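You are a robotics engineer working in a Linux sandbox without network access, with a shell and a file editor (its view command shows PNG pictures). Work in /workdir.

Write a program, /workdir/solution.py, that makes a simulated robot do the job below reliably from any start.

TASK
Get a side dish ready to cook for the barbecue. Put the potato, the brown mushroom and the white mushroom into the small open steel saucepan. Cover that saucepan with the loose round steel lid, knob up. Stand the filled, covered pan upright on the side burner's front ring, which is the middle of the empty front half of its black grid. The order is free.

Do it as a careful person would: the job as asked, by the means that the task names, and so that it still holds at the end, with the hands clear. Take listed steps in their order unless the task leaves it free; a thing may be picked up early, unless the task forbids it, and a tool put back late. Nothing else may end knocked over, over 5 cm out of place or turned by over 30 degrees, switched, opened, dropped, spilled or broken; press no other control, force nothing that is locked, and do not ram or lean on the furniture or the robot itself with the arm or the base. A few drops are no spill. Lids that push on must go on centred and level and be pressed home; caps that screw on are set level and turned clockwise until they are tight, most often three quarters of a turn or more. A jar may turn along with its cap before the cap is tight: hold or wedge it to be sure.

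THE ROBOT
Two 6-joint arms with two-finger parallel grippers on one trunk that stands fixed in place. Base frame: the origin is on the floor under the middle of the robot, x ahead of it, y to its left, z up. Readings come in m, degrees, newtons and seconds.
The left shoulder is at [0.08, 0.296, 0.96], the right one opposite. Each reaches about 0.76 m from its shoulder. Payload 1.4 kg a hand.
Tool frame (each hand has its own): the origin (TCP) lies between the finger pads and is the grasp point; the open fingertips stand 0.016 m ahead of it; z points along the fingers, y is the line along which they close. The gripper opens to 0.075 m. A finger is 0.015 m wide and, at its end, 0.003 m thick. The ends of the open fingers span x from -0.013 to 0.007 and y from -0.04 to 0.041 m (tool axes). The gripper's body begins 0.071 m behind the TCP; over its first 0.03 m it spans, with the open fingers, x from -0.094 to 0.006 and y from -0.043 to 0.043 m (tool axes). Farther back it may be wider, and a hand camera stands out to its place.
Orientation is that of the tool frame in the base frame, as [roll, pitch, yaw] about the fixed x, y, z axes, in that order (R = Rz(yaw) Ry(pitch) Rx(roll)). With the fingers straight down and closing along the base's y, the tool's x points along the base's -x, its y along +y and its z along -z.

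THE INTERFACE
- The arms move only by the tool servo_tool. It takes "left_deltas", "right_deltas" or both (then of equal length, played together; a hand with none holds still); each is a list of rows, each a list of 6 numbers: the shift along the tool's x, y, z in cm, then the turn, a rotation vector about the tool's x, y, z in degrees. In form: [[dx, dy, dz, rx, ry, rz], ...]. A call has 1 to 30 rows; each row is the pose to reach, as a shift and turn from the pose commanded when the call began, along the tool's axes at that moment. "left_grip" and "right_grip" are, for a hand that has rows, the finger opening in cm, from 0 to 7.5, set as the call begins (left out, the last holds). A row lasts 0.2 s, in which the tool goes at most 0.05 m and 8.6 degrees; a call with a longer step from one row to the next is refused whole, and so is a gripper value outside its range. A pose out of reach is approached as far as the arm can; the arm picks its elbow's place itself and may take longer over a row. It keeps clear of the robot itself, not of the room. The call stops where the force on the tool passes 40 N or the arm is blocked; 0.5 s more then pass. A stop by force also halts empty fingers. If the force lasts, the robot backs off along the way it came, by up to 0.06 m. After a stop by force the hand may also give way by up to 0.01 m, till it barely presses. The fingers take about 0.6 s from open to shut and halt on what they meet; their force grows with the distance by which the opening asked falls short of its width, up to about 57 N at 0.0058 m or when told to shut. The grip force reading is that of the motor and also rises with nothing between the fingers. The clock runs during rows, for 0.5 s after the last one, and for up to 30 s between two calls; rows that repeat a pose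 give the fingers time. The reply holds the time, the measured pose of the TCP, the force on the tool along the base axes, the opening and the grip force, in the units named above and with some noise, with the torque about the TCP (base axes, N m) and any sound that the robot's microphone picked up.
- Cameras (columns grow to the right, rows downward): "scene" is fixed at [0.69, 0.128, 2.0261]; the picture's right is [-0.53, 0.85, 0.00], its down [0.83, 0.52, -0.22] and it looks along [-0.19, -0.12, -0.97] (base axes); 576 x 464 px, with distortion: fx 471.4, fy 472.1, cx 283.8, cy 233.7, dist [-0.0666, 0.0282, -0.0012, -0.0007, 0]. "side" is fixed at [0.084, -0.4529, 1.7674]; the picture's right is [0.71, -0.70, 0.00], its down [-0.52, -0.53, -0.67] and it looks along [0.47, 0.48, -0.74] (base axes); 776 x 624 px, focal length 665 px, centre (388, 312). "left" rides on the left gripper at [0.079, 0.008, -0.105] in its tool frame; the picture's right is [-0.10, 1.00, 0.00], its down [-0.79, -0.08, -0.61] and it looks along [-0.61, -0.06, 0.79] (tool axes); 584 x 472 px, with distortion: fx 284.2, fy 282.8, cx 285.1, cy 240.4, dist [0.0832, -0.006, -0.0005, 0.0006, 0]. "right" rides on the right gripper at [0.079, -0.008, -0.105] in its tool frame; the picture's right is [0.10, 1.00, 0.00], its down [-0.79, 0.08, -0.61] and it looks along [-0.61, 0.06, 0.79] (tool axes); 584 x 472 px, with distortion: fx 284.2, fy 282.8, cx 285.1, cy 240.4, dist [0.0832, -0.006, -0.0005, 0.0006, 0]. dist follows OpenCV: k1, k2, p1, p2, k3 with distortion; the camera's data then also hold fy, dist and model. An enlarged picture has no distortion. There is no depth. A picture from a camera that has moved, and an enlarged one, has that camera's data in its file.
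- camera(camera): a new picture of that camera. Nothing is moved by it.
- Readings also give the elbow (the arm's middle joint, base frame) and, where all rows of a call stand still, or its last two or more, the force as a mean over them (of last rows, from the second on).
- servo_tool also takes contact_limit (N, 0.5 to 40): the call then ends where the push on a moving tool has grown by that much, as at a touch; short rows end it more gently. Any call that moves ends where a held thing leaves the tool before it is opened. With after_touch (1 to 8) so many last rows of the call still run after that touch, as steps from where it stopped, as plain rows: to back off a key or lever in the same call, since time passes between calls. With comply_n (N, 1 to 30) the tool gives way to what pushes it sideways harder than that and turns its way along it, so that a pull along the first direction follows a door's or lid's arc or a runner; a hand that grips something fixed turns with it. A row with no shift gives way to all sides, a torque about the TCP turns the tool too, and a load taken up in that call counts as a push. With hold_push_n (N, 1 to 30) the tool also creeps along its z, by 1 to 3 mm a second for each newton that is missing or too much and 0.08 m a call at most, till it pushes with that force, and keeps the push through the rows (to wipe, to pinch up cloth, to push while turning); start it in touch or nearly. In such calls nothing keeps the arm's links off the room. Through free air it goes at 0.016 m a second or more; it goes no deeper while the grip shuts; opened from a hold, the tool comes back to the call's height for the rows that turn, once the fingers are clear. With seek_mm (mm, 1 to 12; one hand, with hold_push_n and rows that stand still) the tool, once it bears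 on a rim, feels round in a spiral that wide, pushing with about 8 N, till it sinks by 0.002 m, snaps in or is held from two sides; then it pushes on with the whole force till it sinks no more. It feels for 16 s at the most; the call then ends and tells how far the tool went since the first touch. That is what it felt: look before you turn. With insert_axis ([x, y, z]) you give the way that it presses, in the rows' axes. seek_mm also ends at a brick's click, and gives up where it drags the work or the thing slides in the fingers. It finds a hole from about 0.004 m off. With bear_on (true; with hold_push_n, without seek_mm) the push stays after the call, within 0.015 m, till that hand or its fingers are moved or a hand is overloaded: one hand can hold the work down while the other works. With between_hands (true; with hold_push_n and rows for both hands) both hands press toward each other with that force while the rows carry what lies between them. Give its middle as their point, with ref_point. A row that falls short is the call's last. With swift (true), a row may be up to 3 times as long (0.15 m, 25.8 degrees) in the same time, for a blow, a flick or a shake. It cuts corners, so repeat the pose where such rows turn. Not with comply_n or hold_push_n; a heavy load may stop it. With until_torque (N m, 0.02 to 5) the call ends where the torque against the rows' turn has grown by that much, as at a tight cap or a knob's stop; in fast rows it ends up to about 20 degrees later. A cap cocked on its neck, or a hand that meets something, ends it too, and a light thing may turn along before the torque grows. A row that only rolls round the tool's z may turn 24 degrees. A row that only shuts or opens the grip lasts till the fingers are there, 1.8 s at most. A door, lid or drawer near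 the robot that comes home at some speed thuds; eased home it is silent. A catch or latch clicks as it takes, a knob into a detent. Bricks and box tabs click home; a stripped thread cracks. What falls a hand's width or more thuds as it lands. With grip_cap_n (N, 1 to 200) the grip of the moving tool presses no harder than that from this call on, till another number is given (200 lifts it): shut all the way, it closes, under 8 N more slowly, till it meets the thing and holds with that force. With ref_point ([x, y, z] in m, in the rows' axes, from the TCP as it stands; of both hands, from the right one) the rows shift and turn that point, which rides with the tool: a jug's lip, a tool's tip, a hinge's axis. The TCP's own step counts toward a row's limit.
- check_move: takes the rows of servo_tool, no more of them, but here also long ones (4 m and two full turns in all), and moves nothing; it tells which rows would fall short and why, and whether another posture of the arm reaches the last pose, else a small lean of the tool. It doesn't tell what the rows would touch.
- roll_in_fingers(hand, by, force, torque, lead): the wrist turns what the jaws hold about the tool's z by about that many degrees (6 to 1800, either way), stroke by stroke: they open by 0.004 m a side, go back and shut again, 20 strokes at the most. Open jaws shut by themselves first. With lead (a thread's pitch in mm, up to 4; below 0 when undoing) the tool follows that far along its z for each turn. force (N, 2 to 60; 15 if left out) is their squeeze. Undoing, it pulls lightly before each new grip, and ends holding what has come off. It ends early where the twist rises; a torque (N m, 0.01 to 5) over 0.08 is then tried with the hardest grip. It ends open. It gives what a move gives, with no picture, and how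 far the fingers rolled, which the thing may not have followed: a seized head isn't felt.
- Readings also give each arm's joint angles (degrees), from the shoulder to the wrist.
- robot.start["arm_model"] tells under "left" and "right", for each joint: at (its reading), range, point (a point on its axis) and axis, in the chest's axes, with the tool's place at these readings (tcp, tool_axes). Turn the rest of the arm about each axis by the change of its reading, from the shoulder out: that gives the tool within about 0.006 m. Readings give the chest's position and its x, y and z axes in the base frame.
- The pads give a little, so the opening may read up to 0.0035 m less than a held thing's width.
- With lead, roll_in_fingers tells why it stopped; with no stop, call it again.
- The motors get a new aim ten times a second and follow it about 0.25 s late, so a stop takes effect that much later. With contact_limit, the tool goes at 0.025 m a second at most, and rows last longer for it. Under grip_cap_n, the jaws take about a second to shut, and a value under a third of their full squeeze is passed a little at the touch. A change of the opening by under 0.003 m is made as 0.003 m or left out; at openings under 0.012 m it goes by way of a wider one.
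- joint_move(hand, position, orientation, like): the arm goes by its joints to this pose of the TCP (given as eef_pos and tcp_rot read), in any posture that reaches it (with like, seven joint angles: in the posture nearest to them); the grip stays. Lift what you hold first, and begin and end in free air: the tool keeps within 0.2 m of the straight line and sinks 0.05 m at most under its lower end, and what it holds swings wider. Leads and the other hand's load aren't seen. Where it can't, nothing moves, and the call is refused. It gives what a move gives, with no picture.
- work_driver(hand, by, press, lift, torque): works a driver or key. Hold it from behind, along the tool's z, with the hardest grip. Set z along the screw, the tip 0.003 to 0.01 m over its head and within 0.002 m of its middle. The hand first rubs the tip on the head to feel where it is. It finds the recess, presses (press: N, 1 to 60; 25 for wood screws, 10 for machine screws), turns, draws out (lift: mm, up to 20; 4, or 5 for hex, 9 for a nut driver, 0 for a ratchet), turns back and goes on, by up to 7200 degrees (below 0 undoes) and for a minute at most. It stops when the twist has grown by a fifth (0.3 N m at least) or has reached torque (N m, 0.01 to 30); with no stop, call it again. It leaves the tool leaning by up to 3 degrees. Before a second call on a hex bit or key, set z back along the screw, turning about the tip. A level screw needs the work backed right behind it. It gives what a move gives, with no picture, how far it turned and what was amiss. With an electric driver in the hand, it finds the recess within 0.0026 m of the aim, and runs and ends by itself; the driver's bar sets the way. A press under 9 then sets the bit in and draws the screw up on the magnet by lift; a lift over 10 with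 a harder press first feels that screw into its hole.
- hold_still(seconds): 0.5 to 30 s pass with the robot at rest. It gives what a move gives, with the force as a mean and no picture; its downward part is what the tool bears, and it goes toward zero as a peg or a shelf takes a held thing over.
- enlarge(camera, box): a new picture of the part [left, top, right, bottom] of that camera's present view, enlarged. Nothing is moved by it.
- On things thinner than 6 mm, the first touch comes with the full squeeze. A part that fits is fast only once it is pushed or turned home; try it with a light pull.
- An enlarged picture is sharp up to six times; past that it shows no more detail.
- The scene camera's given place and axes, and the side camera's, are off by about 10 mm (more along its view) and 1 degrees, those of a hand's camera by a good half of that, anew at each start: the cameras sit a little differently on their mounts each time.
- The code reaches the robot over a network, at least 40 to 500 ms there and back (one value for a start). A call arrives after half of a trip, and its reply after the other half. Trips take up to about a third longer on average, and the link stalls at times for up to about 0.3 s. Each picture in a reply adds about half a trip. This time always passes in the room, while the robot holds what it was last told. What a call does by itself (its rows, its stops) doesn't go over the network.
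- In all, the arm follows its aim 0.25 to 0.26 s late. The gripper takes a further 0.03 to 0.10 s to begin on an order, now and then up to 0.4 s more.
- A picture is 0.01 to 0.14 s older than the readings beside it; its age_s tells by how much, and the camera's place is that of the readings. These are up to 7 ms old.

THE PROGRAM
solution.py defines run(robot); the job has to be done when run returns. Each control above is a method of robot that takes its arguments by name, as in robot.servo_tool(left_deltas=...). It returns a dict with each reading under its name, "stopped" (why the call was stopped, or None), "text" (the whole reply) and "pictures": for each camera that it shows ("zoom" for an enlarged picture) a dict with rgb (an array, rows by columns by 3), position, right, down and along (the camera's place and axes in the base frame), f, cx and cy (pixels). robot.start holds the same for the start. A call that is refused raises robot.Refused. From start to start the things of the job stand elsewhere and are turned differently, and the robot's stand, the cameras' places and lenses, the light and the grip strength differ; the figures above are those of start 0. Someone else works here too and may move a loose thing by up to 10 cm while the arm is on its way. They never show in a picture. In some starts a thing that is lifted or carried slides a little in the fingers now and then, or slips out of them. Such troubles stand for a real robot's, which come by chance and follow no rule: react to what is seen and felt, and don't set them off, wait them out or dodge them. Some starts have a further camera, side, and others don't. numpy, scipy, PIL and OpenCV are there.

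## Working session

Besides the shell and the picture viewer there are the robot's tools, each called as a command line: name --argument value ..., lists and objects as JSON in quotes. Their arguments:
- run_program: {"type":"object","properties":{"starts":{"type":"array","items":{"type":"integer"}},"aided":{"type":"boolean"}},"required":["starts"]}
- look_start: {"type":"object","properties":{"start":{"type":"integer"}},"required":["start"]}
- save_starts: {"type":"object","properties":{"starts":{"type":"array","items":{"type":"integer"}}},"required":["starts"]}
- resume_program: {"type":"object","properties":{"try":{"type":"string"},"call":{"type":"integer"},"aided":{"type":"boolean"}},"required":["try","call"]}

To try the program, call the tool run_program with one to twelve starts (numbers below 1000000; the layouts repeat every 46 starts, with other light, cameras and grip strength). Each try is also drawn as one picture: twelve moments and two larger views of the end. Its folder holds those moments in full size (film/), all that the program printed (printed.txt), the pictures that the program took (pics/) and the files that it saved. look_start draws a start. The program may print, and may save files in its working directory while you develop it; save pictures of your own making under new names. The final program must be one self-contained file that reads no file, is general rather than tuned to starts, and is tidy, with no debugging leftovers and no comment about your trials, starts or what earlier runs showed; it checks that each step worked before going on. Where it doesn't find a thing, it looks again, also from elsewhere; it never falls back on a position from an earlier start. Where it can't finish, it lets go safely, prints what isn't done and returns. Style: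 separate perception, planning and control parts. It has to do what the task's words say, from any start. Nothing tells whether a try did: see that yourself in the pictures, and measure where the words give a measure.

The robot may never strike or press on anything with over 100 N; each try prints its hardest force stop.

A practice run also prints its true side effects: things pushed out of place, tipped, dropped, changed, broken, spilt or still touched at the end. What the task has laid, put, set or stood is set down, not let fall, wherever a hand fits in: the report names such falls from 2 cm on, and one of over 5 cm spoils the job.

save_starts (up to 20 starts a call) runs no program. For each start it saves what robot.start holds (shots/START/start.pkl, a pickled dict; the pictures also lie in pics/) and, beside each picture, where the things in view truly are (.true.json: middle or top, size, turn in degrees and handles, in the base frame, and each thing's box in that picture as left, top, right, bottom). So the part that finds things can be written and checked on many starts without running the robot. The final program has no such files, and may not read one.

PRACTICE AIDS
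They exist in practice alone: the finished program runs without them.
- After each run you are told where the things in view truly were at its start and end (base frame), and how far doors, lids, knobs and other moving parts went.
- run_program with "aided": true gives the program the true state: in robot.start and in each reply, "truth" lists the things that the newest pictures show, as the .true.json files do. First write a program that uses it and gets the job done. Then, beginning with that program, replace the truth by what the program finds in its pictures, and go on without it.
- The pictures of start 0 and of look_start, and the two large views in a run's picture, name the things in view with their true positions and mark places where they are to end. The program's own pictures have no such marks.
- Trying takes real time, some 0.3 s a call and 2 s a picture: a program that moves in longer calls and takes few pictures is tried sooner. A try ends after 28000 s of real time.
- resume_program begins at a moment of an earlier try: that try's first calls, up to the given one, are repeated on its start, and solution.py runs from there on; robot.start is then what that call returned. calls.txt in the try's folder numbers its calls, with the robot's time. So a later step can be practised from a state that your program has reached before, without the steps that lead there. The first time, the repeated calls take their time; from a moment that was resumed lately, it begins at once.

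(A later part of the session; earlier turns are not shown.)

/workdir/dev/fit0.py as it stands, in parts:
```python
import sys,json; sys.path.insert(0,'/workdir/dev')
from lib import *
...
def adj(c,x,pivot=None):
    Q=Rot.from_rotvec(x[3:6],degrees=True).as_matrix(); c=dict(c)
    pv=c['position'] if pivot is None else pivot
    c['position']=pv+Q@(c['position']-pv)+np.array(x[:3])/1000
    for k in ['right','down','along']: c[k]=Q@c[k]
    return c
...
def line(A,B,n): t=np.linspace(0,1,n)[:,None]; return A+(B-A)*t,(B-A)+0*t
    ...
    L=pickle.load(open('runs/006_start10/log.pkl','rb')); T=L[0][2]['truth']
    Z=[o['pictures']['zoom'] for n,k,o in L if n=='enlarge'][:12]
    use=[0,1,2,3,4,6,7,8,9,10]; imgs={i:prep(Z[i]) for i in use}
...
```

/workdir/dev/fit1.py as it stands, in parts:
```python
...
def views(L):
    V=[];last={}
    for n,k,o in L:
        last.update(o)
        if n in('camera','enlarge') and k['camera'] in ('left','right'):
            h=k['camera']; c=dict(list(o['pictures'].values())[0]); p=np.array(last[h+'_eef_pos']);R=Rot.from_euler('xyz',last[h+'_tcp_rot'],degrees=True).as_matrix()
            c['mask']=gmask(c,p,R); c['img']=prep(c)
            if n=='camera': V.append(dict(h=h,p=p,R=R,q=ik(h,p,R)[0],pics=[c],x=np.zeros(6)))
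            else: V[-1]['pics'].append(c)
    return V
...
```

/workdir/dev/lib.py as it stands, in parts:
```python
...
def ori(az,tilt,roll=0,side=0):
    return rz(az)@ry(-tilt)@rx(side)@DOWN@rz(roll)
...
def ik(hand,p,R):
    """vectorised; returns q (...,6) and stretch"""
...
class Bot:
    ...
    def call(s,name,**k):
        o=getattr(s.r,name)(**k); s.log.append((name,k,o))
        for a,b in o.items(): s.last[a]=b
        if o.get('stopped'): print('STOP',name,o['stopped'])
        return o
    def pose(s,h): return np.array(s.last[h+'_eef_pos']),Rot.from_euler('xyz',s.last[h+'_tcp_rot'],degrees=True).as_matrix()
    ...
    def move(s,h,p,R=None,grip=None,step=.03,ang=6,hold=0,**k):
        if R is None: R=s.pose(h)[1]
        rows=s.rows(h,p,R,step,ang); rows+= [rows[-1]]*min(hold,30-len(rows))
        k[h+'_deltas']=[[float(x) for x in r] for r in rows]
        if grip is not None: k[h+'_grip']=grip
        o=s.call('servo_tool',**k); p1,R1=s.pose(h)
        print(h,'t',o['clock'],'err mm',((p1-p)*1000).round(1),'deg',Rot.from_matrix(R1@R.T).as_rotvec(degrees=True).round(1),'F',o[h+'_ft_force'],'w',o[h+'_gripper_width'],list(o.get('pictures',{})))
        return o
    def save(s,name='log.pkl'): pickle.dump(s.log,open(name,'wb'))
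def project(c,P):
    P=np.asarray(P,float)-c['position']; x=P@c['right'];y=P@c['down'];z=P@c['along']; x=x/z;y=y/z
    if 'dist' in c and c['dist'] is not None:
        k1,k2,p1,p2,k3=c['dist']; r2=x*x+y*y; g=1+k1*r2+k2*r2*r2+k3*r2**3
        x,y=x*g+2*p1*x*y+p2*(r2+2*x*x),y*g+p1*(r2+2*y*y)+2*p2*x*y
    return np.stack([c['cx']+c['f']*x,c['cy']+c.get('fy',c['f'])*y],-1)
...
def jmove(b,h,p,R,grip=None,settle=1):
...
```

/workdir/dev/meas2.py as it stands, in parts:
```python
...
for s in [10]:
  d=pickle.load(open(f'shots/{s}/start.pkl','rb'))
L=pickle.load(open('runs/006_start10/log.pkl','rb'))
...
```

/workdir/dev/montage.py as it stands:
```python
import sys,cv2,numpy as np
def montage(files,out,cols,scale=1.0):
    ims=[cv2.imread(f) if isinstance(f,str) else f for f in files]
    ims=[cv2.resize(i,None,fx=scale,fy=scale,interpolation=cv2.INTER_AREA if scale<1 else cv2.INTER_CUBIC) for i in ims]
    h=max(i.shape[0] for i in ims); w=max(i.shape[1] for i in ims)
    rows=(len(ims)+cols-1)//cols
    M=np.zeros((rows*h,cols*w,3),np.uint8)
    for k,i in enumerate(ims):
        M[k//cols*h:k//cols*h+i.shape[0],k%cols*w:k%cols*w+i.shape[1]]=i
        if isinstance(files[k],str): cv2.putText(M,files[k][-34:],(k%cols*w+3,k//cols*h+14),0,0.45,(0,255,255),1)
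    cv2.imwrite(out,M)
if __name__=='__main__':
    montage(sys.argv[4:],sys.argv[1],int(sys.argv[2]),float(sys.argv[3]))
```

View /tmp/m1.png

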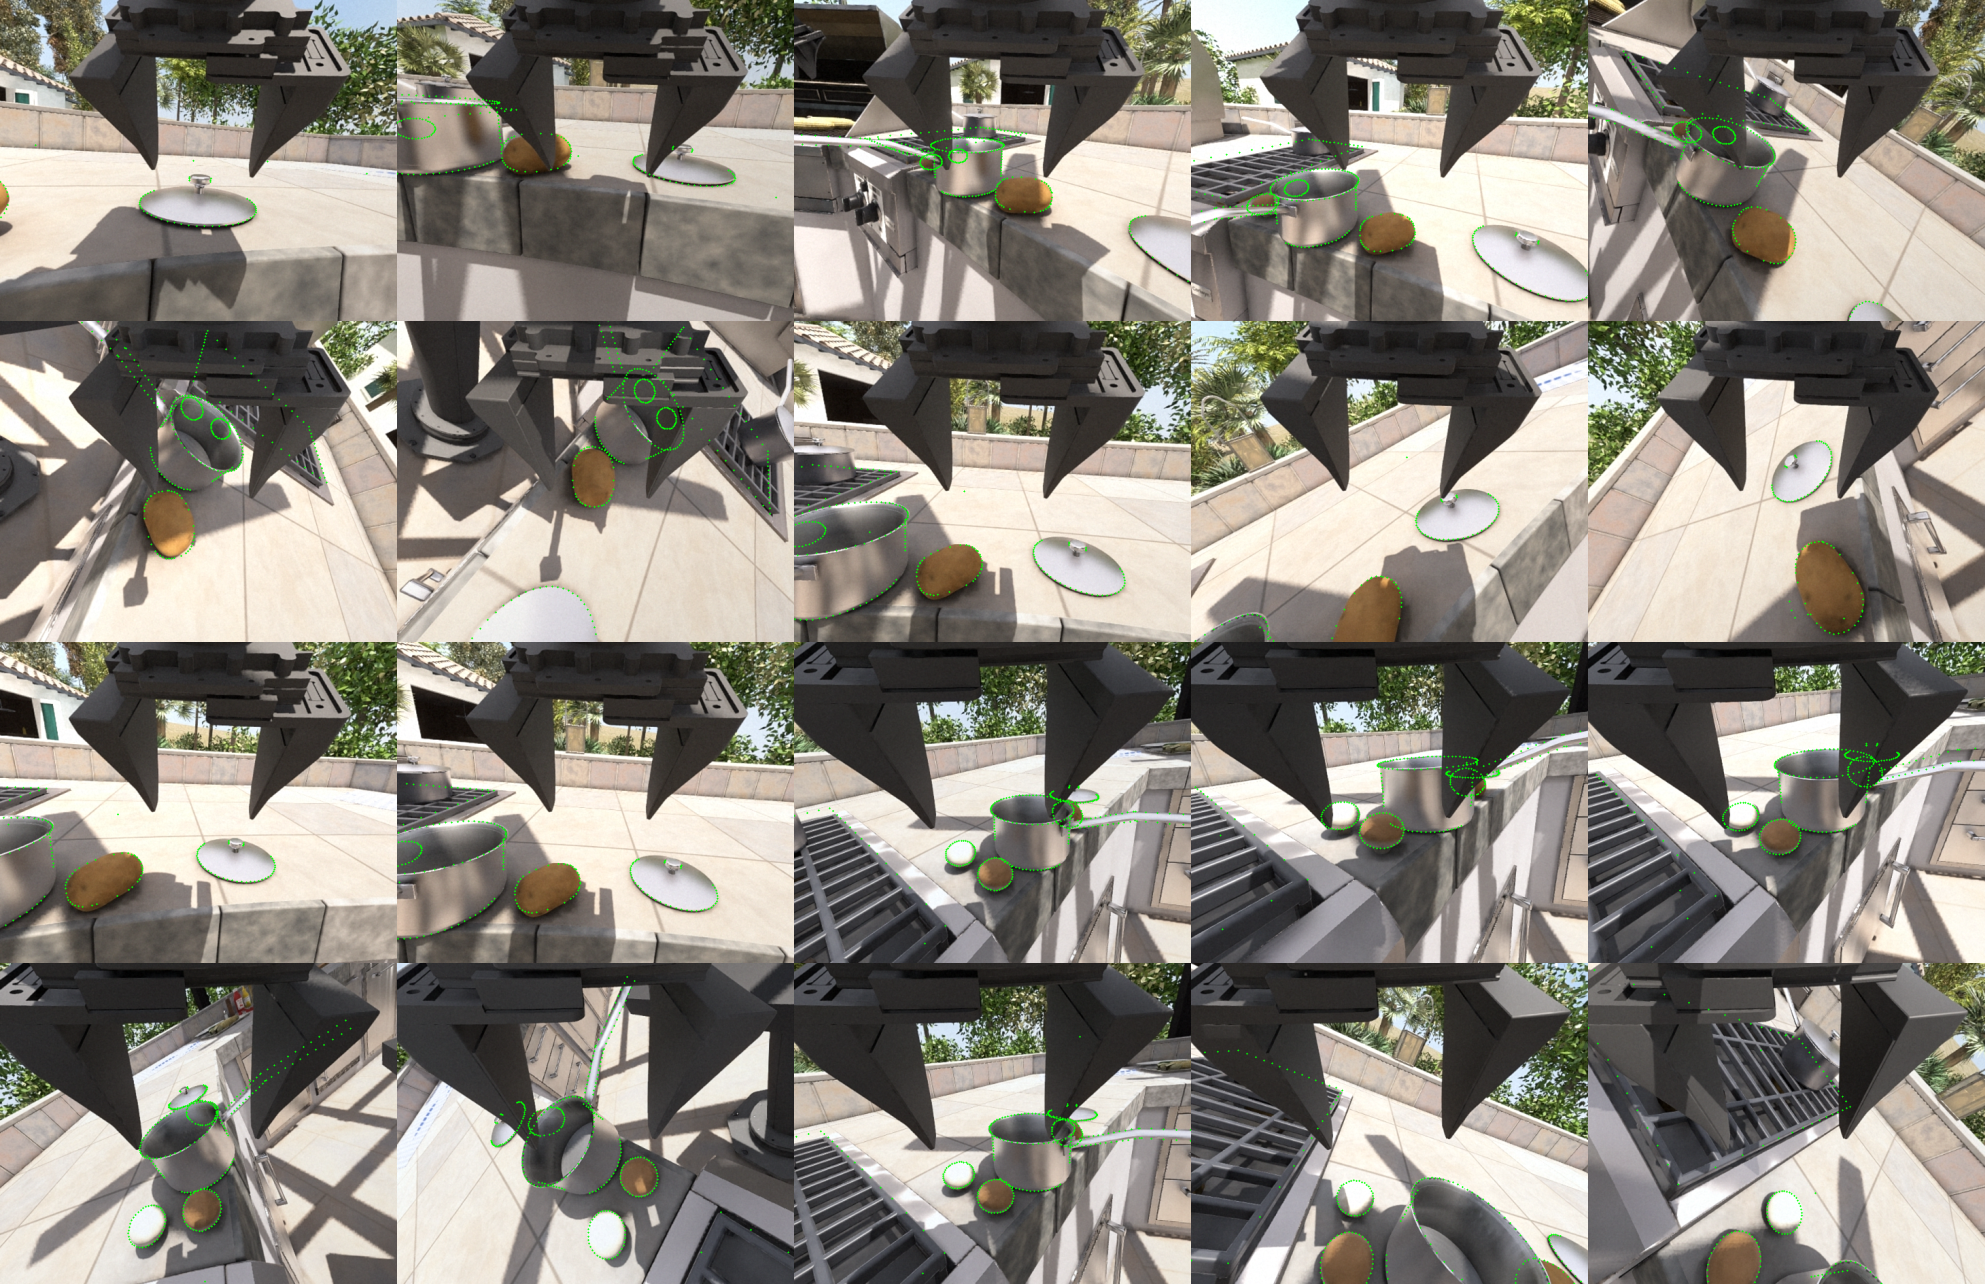

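```bash
cd /workdir; cat > dev/fing0.py <<'E'
import sys; sys.path.insert(0,'/workdir/dev')
from fit0 import *
ims=[];raw=[]
for s in range(36):
    d=pickle.load(open(f'shots/{s}/start.pkl','rb'))
    for h in ['left','right']:
        c=d['pictures'][h]; p=np.array(d[h+'_eef_pos']);R=Rot.from_euler('xyz',d[h+'_tcp_rot'],degrees=True).as_matrix()
        if s<10: print(s,h,(R.T@(c['position']-p)*1000).round(0),(R.T@c['along']).round(2),c['f'],c['rgb'].shape,d[h+'_gripper_width'])
        Y,Z=np.meshgrid(np.arange(-90,90,.25),np.arange(35,-80,-.25))
        u=project(c,p+np.stack([Y*0+6.5,Y,Z],-1)@R.T/1000).astype('f')-.5
        ims.append(cv2.remap(c['rgb'][...,::-1].copy(),u[...,0],u[...,1],cv2.INTER_LINEAR))
def g(im):
    im=(255*(im/255.)**.6).astype(np.uint8)
    for y in range(-80,90,20): cv2.line(im,((y+90)*4,0),((y+90)*4,999),(0,255,0),1); cv2.putText(im,str(y),((y+90)*4,12),0,.4,(255,0,0),1)
    for z in range(-60,35,20): cv2.line(im,(0,(35-z)*4),(999,(35-z)*4),(0,255,0),1); cv2.putText(im,str(z),(0,(35-z)*4),0,.4,(255,0,0),1)
    return im
montage([g(np.median(ims,0)),g(ims[1]),g(ims[21]),g(ims[20])],'/tmp/m1.png',2)
E
python3 dev/fing0.py
```

```text
0 left [  79.    8. -105.] [-0.61 -0.06  0.79] 284.2 (472, 584, 3) 0.075
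0 right [  79.   -7. -104.] [-0.61  0.06  0.79] 284.2 (472, 584, 3) 0.075
1 left [  79.    8. -105.] [-0.61 -0.06  0.79] 284.2 (472, 584, 3) 0.0751
1 right [  78.   -8. -104.] [-0.61  0.06  0.79] 284.2 (472, 584, 3) 0.0751
2 left [  77.    7. -101.] [-0.61 -0.06  0.79] 284.2 (472, 584, 3) 0.0749
2 right [  79.   -9. -104.] [-0.61  0.06  0.79] 284.2 (472, 584, 3) 0.0749
3 left [  79.    8. -105.] [-0.61 -0.06  0.79] 284.2 (472, 584, 3) 0.075
3 right [  80.   -6. -104.] [-0.61  0.06  0.79] 284.2 (472, 584, 3) 0.075
4 left [  79.    8. -105.] [-0.61 -0.06  0.79] 284.2 (472, 584, 3) 0.0751
4 right [  80.   -8. -105.] [-0.61  0.06  0.79] 284.2 (472, 584, 3) 0.0751
5 left [  79.    8. -105.] [-0.61 -0.06  0.79] 284.2 (472, 584, 3) 0.075
5 right [  78.   -8. -104.] [-0.61  0.06  0.79] 284.2 (472, 584, 3) 0.075
6 left [  79.    8. -105.] [-0.61 -0.06  0.79] 284.2 (472, 584, 3) 0.0751
6 right [  80.   -8. -104.] [-0.61  0.06  0.79] 284.2 (472, 584, 3) 0.0751
7 left [  79.    8. -105.] [-0.61 -0.06  0.79] 284.2 (472, 584, 3) 0.0751
7 right [  79.   -7. -104.] [-0.61  0.06  0.79] 284.2 (472, 584, 3) 0.0751
8 left [  79.    8. -105.] [-0.61 -0.06  0.79] 284.2 (472, 584, 3) 0.075
8 right [  78.   -8. -104.] [-0.61  0.06  0.79] 284.2 (472, 584, 3) 0.075
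9 left [  79.    8. -105.] [-0.61 -0.06  0.79] 284.2 (472, 584, 3) 0.075
9 right [  78.   -7. -104.] [-0.61  0.06  0.79] 284.2 (472, 584, 3) 0.075
```

View /tmp/m1.png

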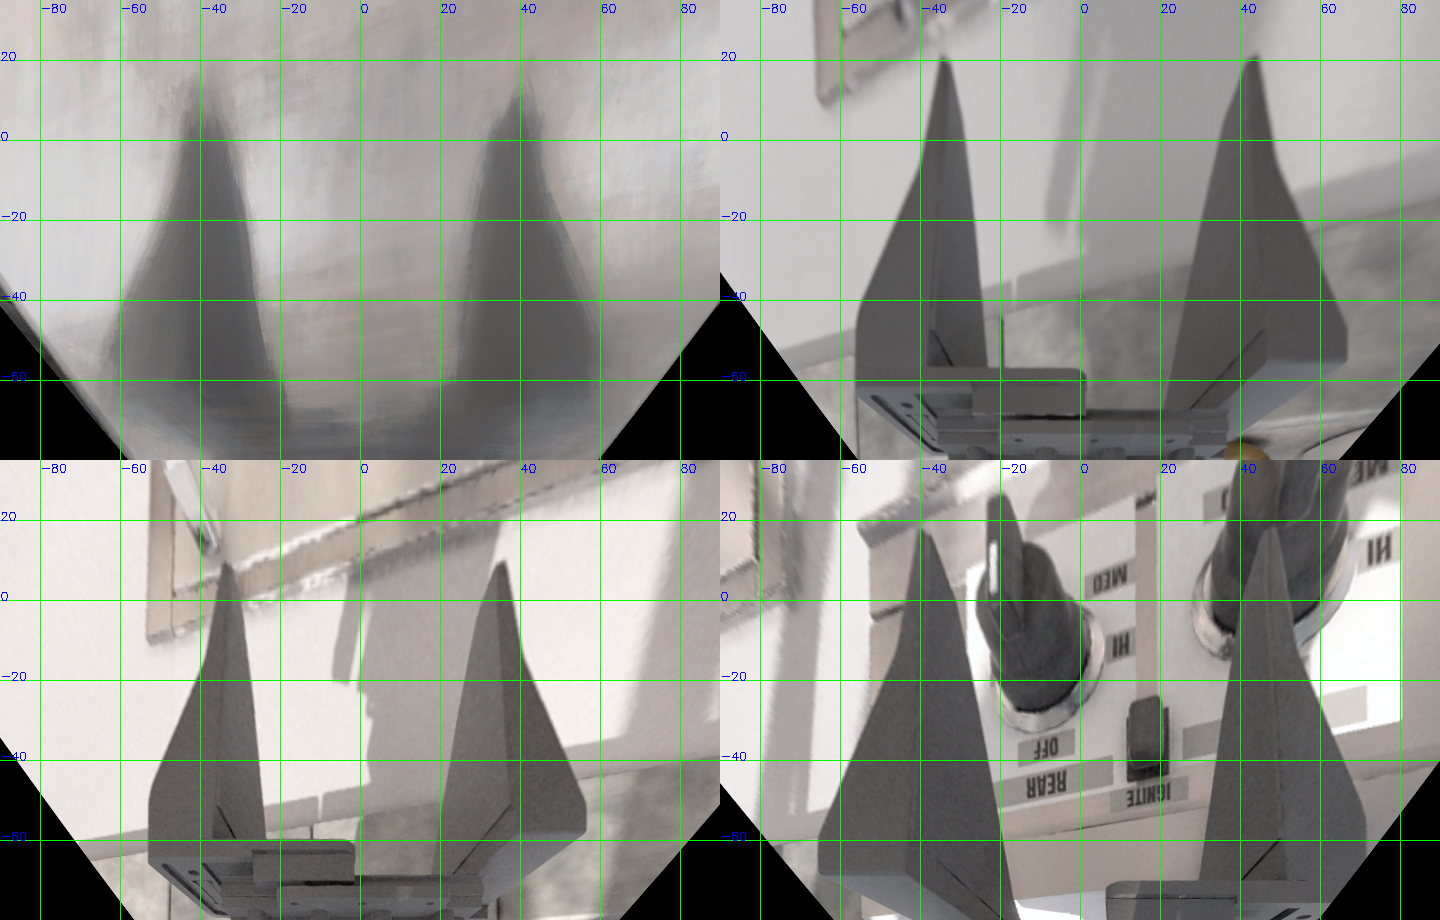

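```bash
cd /workdir; cat > solution.py <<'E'
import sys,os
sys.path.insert(0,'/workdir/dev')
from lib import *
def run(robot):
    b=Bot(robot); h='right'
    def show(tag):
        p,R=b.pose(h); print(tag,b.last['clock'],((p-P)*1000).round(1),(ik(h,p,R)[0]-ik(h,P,RR)[0]).round(2),b.last[h+'_ft_force'],b.last[h+'_gripper_width'],b.last[h+'_grip_force'])
    def step(d,n=1,hold=0,**k):
        rows=[[float(x) for x in np.r_[RR.T@np.array(d)/10*(i+1)/n,0,0,0]] for i in range(n)]
        return b.call('servo_tool',right_deltas=rows+[rows[-1]]*hold,**k)
    try:
        p,R=b.pose(h); b.move(h,p+[-.02,0,.1])
        P=np.array([.62,-.42,1.04]); RR=ori(-10,50)
        jmove(b,h,P-[.1,0,-.03],RR,settle=0)
        o=b.call('joint_move',hand=h,position=list(P),orientation=[float(x) for x in Rot.from_matrix(RR).as_euler('xyz',degrees=True)]); show('jm')
        b.call('hold_still',seconds=2); show('hold')
        step([0,0,0]); show('zero')
        for i in range(5): step([0,0,-3]); show('down3')
        for i in range(7): step([0,0,3]); show('up3')
        step([0,0,-6]); show('back to cmd=P')
        for i in range(3): step([0,3,0]); show('y+3')
        for i in range(5): step([0,-3,0]); show('y-3')
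        step([0,6,0]); show('cmd=P')
        step([-50,0,0],4); show('x-50'); b.call('hold_still',seconds=1); show('hold')
        step([50,0,0],4); show('P'); b.call('hold_still',seconds=1); show('hold')
        step([0,0,-40],4); show('z-40'); b.call('hold_still',seconds=1); show('hold')
        step([0,0,40],4); show('P'); b.call('hold_still',seconds=1); show('hold')
        step([0,0,-40],10,2); show('z-40 slow')
        step([0,0,40],10,2); show('P slow')
        for g in [5,4.6,3,0,7.5]: step([0,0,0],1,right_grip=g); show('grip %s'%g)
        step([0,0,-60],6); show('z-60')
        o=step([0,0,-70],14,contact_limit=3); show('touch'); print(o['stopped'])
        step([0,0,0]); show('zero')
        o=step([0,0,-30],10,contact_limit=6); show('touch'); print(o['stopped'])
        step([0,0,0]); show('zero')
        step([0,0,30],3); show('up30')
    finally: b.save()
E
```

```text
(no output)
```

run_program --starts '[22]'

```text
start 22: the program ran to its end; ended at 63 s after 48 calls; force stops 0; side effects: none; picture: runs/007_start22/film.png
truly, at the start (base frame, m): mushroom middle [0.524, 0.082, 0.942], turned -45.0 degrees; small saucepan middle [0.477, -0.049, 0.986], turned -167.0 degrees; mushroom middle [0.602, 0.1, 0.942], turned -45.0 degrees; potato middle [0.592, -0.169, 0.946], turned -45.0 degrees; small saucepan lid middle [0.78, -0.207, 0.939], turned -115.0 degrees; front ring top [0.563, 0.333, 0.948], turned -77.0 degrees; side burner igniter button middle [0.39, 0.318, 0.828], slid to -0.0 (shut 0.0, open 0.005); rear ring knob middle [0.39, 0.254, 0.766], turned to 0.0 degrees (shut 0.0, open 180.0); front ring knob middle [0.362, 0.375, 0.761], turned to 0.0 degrees (shut 0.0, open 180.0); side burner drip tray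 middle [0.568, 0.344, 0.65], slid to 0.0 (shut 0.0, open 0.36); pan support middle [0.732, 0.382, 0.911], turned -77.0 degrees
truly, at the end (base frame, m): mushroom middle [0.524, 0.082, 0.942], turned -45.0 degrees; small saucepan middle [0.477, -0.049, 0.986], turned -167.0 degrees; mushroom middle [0.602, 0.1, 0.942], turned -45.0 degrees; potato middle [0.592, -0.169, 0.946], turned -45.0 degrees; small saucepan lid middle [0.78, -0.207, 0.939], turned -115.0 degrees; front ring top [0.563, 0.333, 0.948], turned -77.0 degrees; side burner igniter button middle [0.39, 0.318, 0.828], slid to -0.0 (shut 0.0, open 0.005); rear ring knob middle [0.39, 0.254, 0.766], turned to 0.0 degrees (shut 0.0, open 180.0); front ring knob middle [0.362, 0.375, 0.761], turned to 0.0 degrees (shut 0.0, open 180.0); side burner drip tray middle [0.568, 0.344, 0.65], slid to 0.0 (shut 0.0, open 0.36); pan support middle [0.732, 0.382, 0.911], turned -77.0 degrees
truly, parts that move: side burner igniter button slides from 0 (shut) to 5 (open) mm: -0 at the start, -0 to -0 on the way, -0 at the end; rear ring knob turns from 0 (shut) to 180 (open) degrees: 0 at the start, 0 to 0 on the way, 0 at the end; front ring knob turns from 0 (shut) to 180 (open) degrees: 0 at the start, 0 to 0 on the way, 0 at the end; side burner drip tray slides from 0 (shut) to 360 (open) mm: 0 at the start, 0 to 0 on the way, 0 at the end
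.73  0.44 -0.11  0.3  -0.31] [-12.1, 1.2, -5.2] 0.0749 0.1
hold 34.7 [-1.9 -1.   4.6] [-0.2  -0.79  0.51 -0.21  0.3  -0.3 ] [-6.7, 0.6, -3.2] 0.0749 0.1
z-40 36.3 [  0.1  -1.6 -40.1] [-0.24 -0.84 10.28 -9.02  0.4  -0.37] [4.6, -0.9, 1.7] 0.0749 0.1
hold 37.9 [  0.   -1.6 -40.1] [-0.22 -0.87 10.32 -9.04  0.31 -0.29] [3.5, 0.0, 1.2] 0.0749 0.1
P 39.6 [-0.2 -1.3  6.1] [-0.2  -0.4  -0.34  0.04  0.3  -0.29] [-2.4, 0.3, -1.3] 0.0749 0.1
hold 41.2 [-0.2 -1.2  6.1] [-0.19 -0.4  -0.33  0.04  0.3  -0.28] [-4.7, 0.8, -2.0] 0.0749 0.1
z-40 slow 44.3 [  0.   -1.3 -43.5] [-0.18 -0.65 10.56 -9.2   0.27 -0.27] [4.6, -1.6, 1.8] 0.0749 0.0
P slow 47.4 [-1.6 -0.2 -3.3] [-0.09 -0.42  1.32 -0.69  0.19 -0.26] [-3.0, 1.4, -2.0] 0.0749 0.1
grip 5 48.5 [-1.6 -0.5  0.4] [-0.11 -0.42  0.58 -0.15  0.14 -0.2 ] [0.1, -0.4, 0.3] 0.05 0.1
grip 4.6 49.6 [-1.6 -0.5  0.4] [-0.11 -0.42  0.58 -0.15  0.14 -0.2 ] [0.8, -0.4, 0.0] 0.0461 0.1
grip 3 50.8 [-1.6 -0.5  0.3] [-0.11 -0.42  0.61 -0.18  0.14 -0.2 ] [-0.6, -0.5, 0.8] 0.0299 0.0
grip 0 51.9 [-1.6 -0.5  0.3] [-0.11 -0.42  0.61 -0.18  0.14 -0.2 ] [0.2, -0.7, 0.3] 0.0 45.2
grip 7.5 53.1 [-1.6 -0.4  0.3] [-0.1  -0.43  0.62 -0.19  0.13 -0.19] [1.8, 0.1, 1.1] 0.0749 0.2
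z-60 55.1 [ -0.8  -1.2 -66.6] [ -0.17  -0.68  15.8  -14.31   0.18  -0.2 ] [7.0, -1.8, 2.2] 0.0749 0.1
STOP servo_tool stopped in row 3 (right hand): the force on the tool changed by as much as was asked; the commanded pose now lies on the row's line, as far along as the tool got
touch 56.3 [ -1.5  -1.  -70.7] [ -0.2   -0.79  16.9  -15.31   0.31  -0.22] [6.4, -0.8, 1.1] 0.0749 0.1
stopped in row 3 (right hand): the force on the tool changed by as much as was asked; the commanded pose now lies on the row's line, as far along as the tool got
zero 57.2 [ -0.7  -0.6 -70.5] [ -0.12  -0.78  16.96 -15.58   0.23  -0.23] [3.7, -0.3, 2.0] 0.0749 0.1
STOP servo_tool stopped in row 10 (right hand): the force on the tool changed by as much as was asked; the commanded pose now lies on the row's line, as far along as the tool got
touch 60.2 [ -1.5  -0.3 -92.6] [ -0.1   -0.8   22.49 -21.79   0.21  -0.26] [-2.5, 0.4, -1.8] 0.0749 0.0
stopped in row 10 (right hand): the force on the tool changed by as much as was asked; the commanded pose now lies on the row's line, as far along as the tool got
zero 61.1 [ -1.3  -0.4 -91.2] [ -0.09  -0.74  22.02 -21.27   0.12  -0.19] [-3.9, 0.4, -1.8] 0.0749 0.1
up30 62.4 [ -2.1   0.2 -70.6] [ -0.06  -0.85  16.86 -15.     0.17  -0.2 ] [-6.5, 0.9, -3.8] 0.0749 0.0
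```

```bash
cd /workdir; cat $(ls -d runs/* | tail -1)/printed.txt | cut -c1-170 | head -42
```

```text
right t 1.5 err mm [-0.9 -1.5 -5.2] deg [-0.   0.9 -0.1] F [-1.0, 0.9, -2.2] w 0.0749 []
right J t 3.8 q [-16.  11.  84.  35.   4.  -4.] err mm [0.2 3.2 6.8] deg [ 0.2 -0.3 -0.1] F [5.8, -0.7, 3.5] []
jm 5.0 [-2.  -0.8 -0.4] [-0.19 -0.33  0.49  0.05  0.29 -0.26] [-10.3, 1.7, -5.4] 0.0749 0.0
hold 7.7 [-1.8  0.  -0.3] [-0.11 -0.43  0.69 -0.15  0.31 -0.27] [-6.8, 0.7, -3.4] 0.0749 0.0
zero 8.6 [-1.8  0.  -0.3] [-0.11 -0.43  0.69 -0.15  0.31 -0.27] [-5.5, 1.3, -3.6] 0.0749 0.1
down3 9.4 [-1.6 -0.2  0.2] [-0.11 -0.44  0.66 -0.21  0.24 -0.2 ] [5.1, -1.5, 3.4] 0.0749 0.0
down3 10.3 [-1.1 -0.3 -3. ] [-0.13 -0.48  1.45 -0.97  0.33 -0.27] [2.1, -0.2, 1.3] 0.0749 0.0
down3 11.3 [-1.2  0.1 -8.5] [-0.08 -0.49  2.55 -1.76  0.28 -0.25] [2.8, -1.1, 1.8] 0.0749 0.0
down3 12.2 [ -0.6   0.1 -11.6] [-0.06 -0.57  3.46 -2.68  0.27 -0.24] [1.8, -0.5, 3.1] 0.0749 0.3
down3 13.1 [ -0.4  -0.9 -14.7] [-0.16 -0.59  4.2  -3.41  0.27 -0.24] [9.7, -1.8, 5.0] 0.0749 0.0
up3 14.0 [ -0.8   0.2 -16.1] [-0.05 -0.5   4.21 -3.19  0.25 -0.25] [-4.3, 0.3, -3.0] 0.0749 0.0
up3 14.9 [ 0.5 -0.8 -9.6] [-0.15 -0.43  2.97 -2.63  0.34 -0.28] [-5.6, 1.5, -4.0] 0.0749 0.1
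up3 15.8 [ 0.1 -0.2 -5.6] [-0.09 -0.39  1.98 -1.68  0.3  -0.24] [-9.2, 1.2, -3.6] 0.0749 0.2
up3 16.7 [-0.3 -0.1 -3.1] [-0.08 -0.37  1.38 -1.1   0.3  -0.24] [-5.5, 0.2, -3.0] 0.0749 0.1
up3 17.6 [-0.2  0.1  1.4] [-0.03 -0.44  0.64 -0.59  0.16 -0.19] [-6.4, 1.3, -2.3] 0.0749 0.1
up3 18.5 [-0.8  0.1  5.8] [-0.04 -0.34 -0.56  0.5   0.18 -0.21] [-8.6, 2.1, -5.0] 0.0749 0.1
up3 19.4 [-0.6 -0.3  9. ] [-0.09 -0.14 -1.55  1.2   0.21 -0.23] [-5.9, 1.6, -3.9] 0.0749 0.0
back to cmd=P 20.3 [ 0.5 -0.2  6.4] [-0.05 -0.12 -0.91  0.44  0.18 -0.2 ] [6.4, -1.6, 3.7] 0.0749 0.1
y+3 21.1 [0.1 1.4 3.8] [ 0.14 -0.05 -0.68  0.53  0.03 -0.1 ] [1.8, -0.9, 2.0] 0.0749 0.1
y+3 22.0 [0.3 4.6 2.6] [ 0.5  -0.16 -0.29  0.34 -0.18  0.07] [-0.2, 0.1, 0.7] 0.0749 0.1
y+3 22.9 [ 0.3  7.2 -0.2] [ 0.81 -0.15  0.16  0.18 -0.42  0.26] [7.1, -1.7, 3.4] 0.0749 0.0
y-3 23.8 [ 0.2  6.  -0.8] [ 0.69 -0.03  0.04  0.27 -0.41  0.24] [-7.9, 1.5, -4.0] 0.0749 0.1
y-3 24.7 [ 0.1  4.4 -0.4] [ 0.52  0.07 -0.21  0.43 -0.35  0.2 ] [-4.4, 0.3, -2.1] 0.0749 0.1
y-3 25.6 [-0.6  1.7 -0.3] [ 0.24  0.03 -0.17  0.43 -0.37  0.21] [-5.3, 1.4, -1.9] 0.0749 0.0
y-3 26.6 [-0.8 -1.8  0.8] [-0.17  0.04 -0.32  0.37 -0.1   0.08] [-5.7, 1.7, -2.7] 0.0749 0.1
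y-3 27.5 [ 0.  -4.7  2.2] [-0.47  0.22 -0.73  0.32  0.06 -0.04] [-6.6, 2.1, -3.6] 0.0749 0.0
cmd=P 28.4 [ 0.4 -2.2  2.5] [-0.17  0.18 -0.75  0.36 -0.11  0.02] [2.2, 0.2, 1.8] 0.0749 0.1
x-50 29.9 [-48.    2.   -4.9] [ -1.05 -12.1   18.84  -5.92   0.49  -0.38] [7.3, -1.0, 2.4] 0.0749 0.0
hold 31.5 [-48.    2.   -5.1] [ -1.04 -12.02  18.71  -5.78   0.49  -0.39] [4.9, -0.1, 1.6] 0.0749 0.0
P 33.0 [-2.  -1.   4.2] [-0.21 -0.73  0.44 -0.11  0.3  -0.31] [-12.1, 1.2, -5.2] 0.0749 0.1
hold 34.7 [-1.9 -1.   4.6] [-0.2  -0.79  0.51 -0.21  0.3  -0.3 ] [-6.7, 0.6, -3.2] 0.0749 0.1
z-40 36.3 [  0.1  -1.6 -40.1] [-0.24 -0.84 10.28 -9.02  0.4  -0.37] [4.6, -0.9, 1.7] 0.0749 0.1
hold 37.9 [  0.   -1.6 -40.1] [-0.22 -0.87 10.32 -9.04  0.31 -0.29] [3.5, 0.0, 1.2] 0.0749 0.1
P 39.6 [-0.2 -1.3  6.1] [-0.2  -0.4  -0.34  0.04  0.3  -0.29] [-2.4, 0.3, -1.3] 0.0749 0.1
hold 41.2 [-0.2 -1.2  6.1] [-0.19 -0.4  -0.33  0.04  0.3  -0.28] [-4.7, 0.8, -2.0] 0.0749 0.1
z-40 slow 44.3 [  0.   -1.3 -43.5] [-0.18 -0.65 10.56 -9.2   0.27 -0.27] [4.6, -1.6, 1.8] 0.0749 0.0
P slow 47.4 [-1.6 -0.2 -3.3] [-0.09 -0.42  1.32 -0.69  0.19 -0.26] [-3.0, 1.4, -2.0] 0.0749 0.1
grip 5 48.5 [-1.6 -0.5  0.4] [-0.11 -0.42  0.58 -0.15  0.14 -0.2 ] [0.1, -0.4, 0.3] 0.05 0.1
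grip 4.6 49.6 [-1.6 -0.5  0.4] [-0.11 -0.42  0.58 -0.15  0.14 -0.2 ] [0.8, -0.4, 0.0] 0.0461 0.1
grip 3 50.8 [-1.6 -0.5  0.3] [-0.11 -0.42  0.61 -0.18  0.14 -0.2 ] [-0.6, -0.5, 0.8] 0.0299 0.0
grip 0 51.9 [-1.6 -0.5  0.3] [-0.11 -0.42  0.61 -0.18  0.14 -0.2 ] [0.2, -0.7, 0.3] 0.0 45.2
grip 7.5 53.1 [-1.6 -0.4  0.3] [-0.1  -0.43  0.62 -0.19  0.13 -0.19] [1.8, 0.1, 1.1] 0.0749 0.2
```

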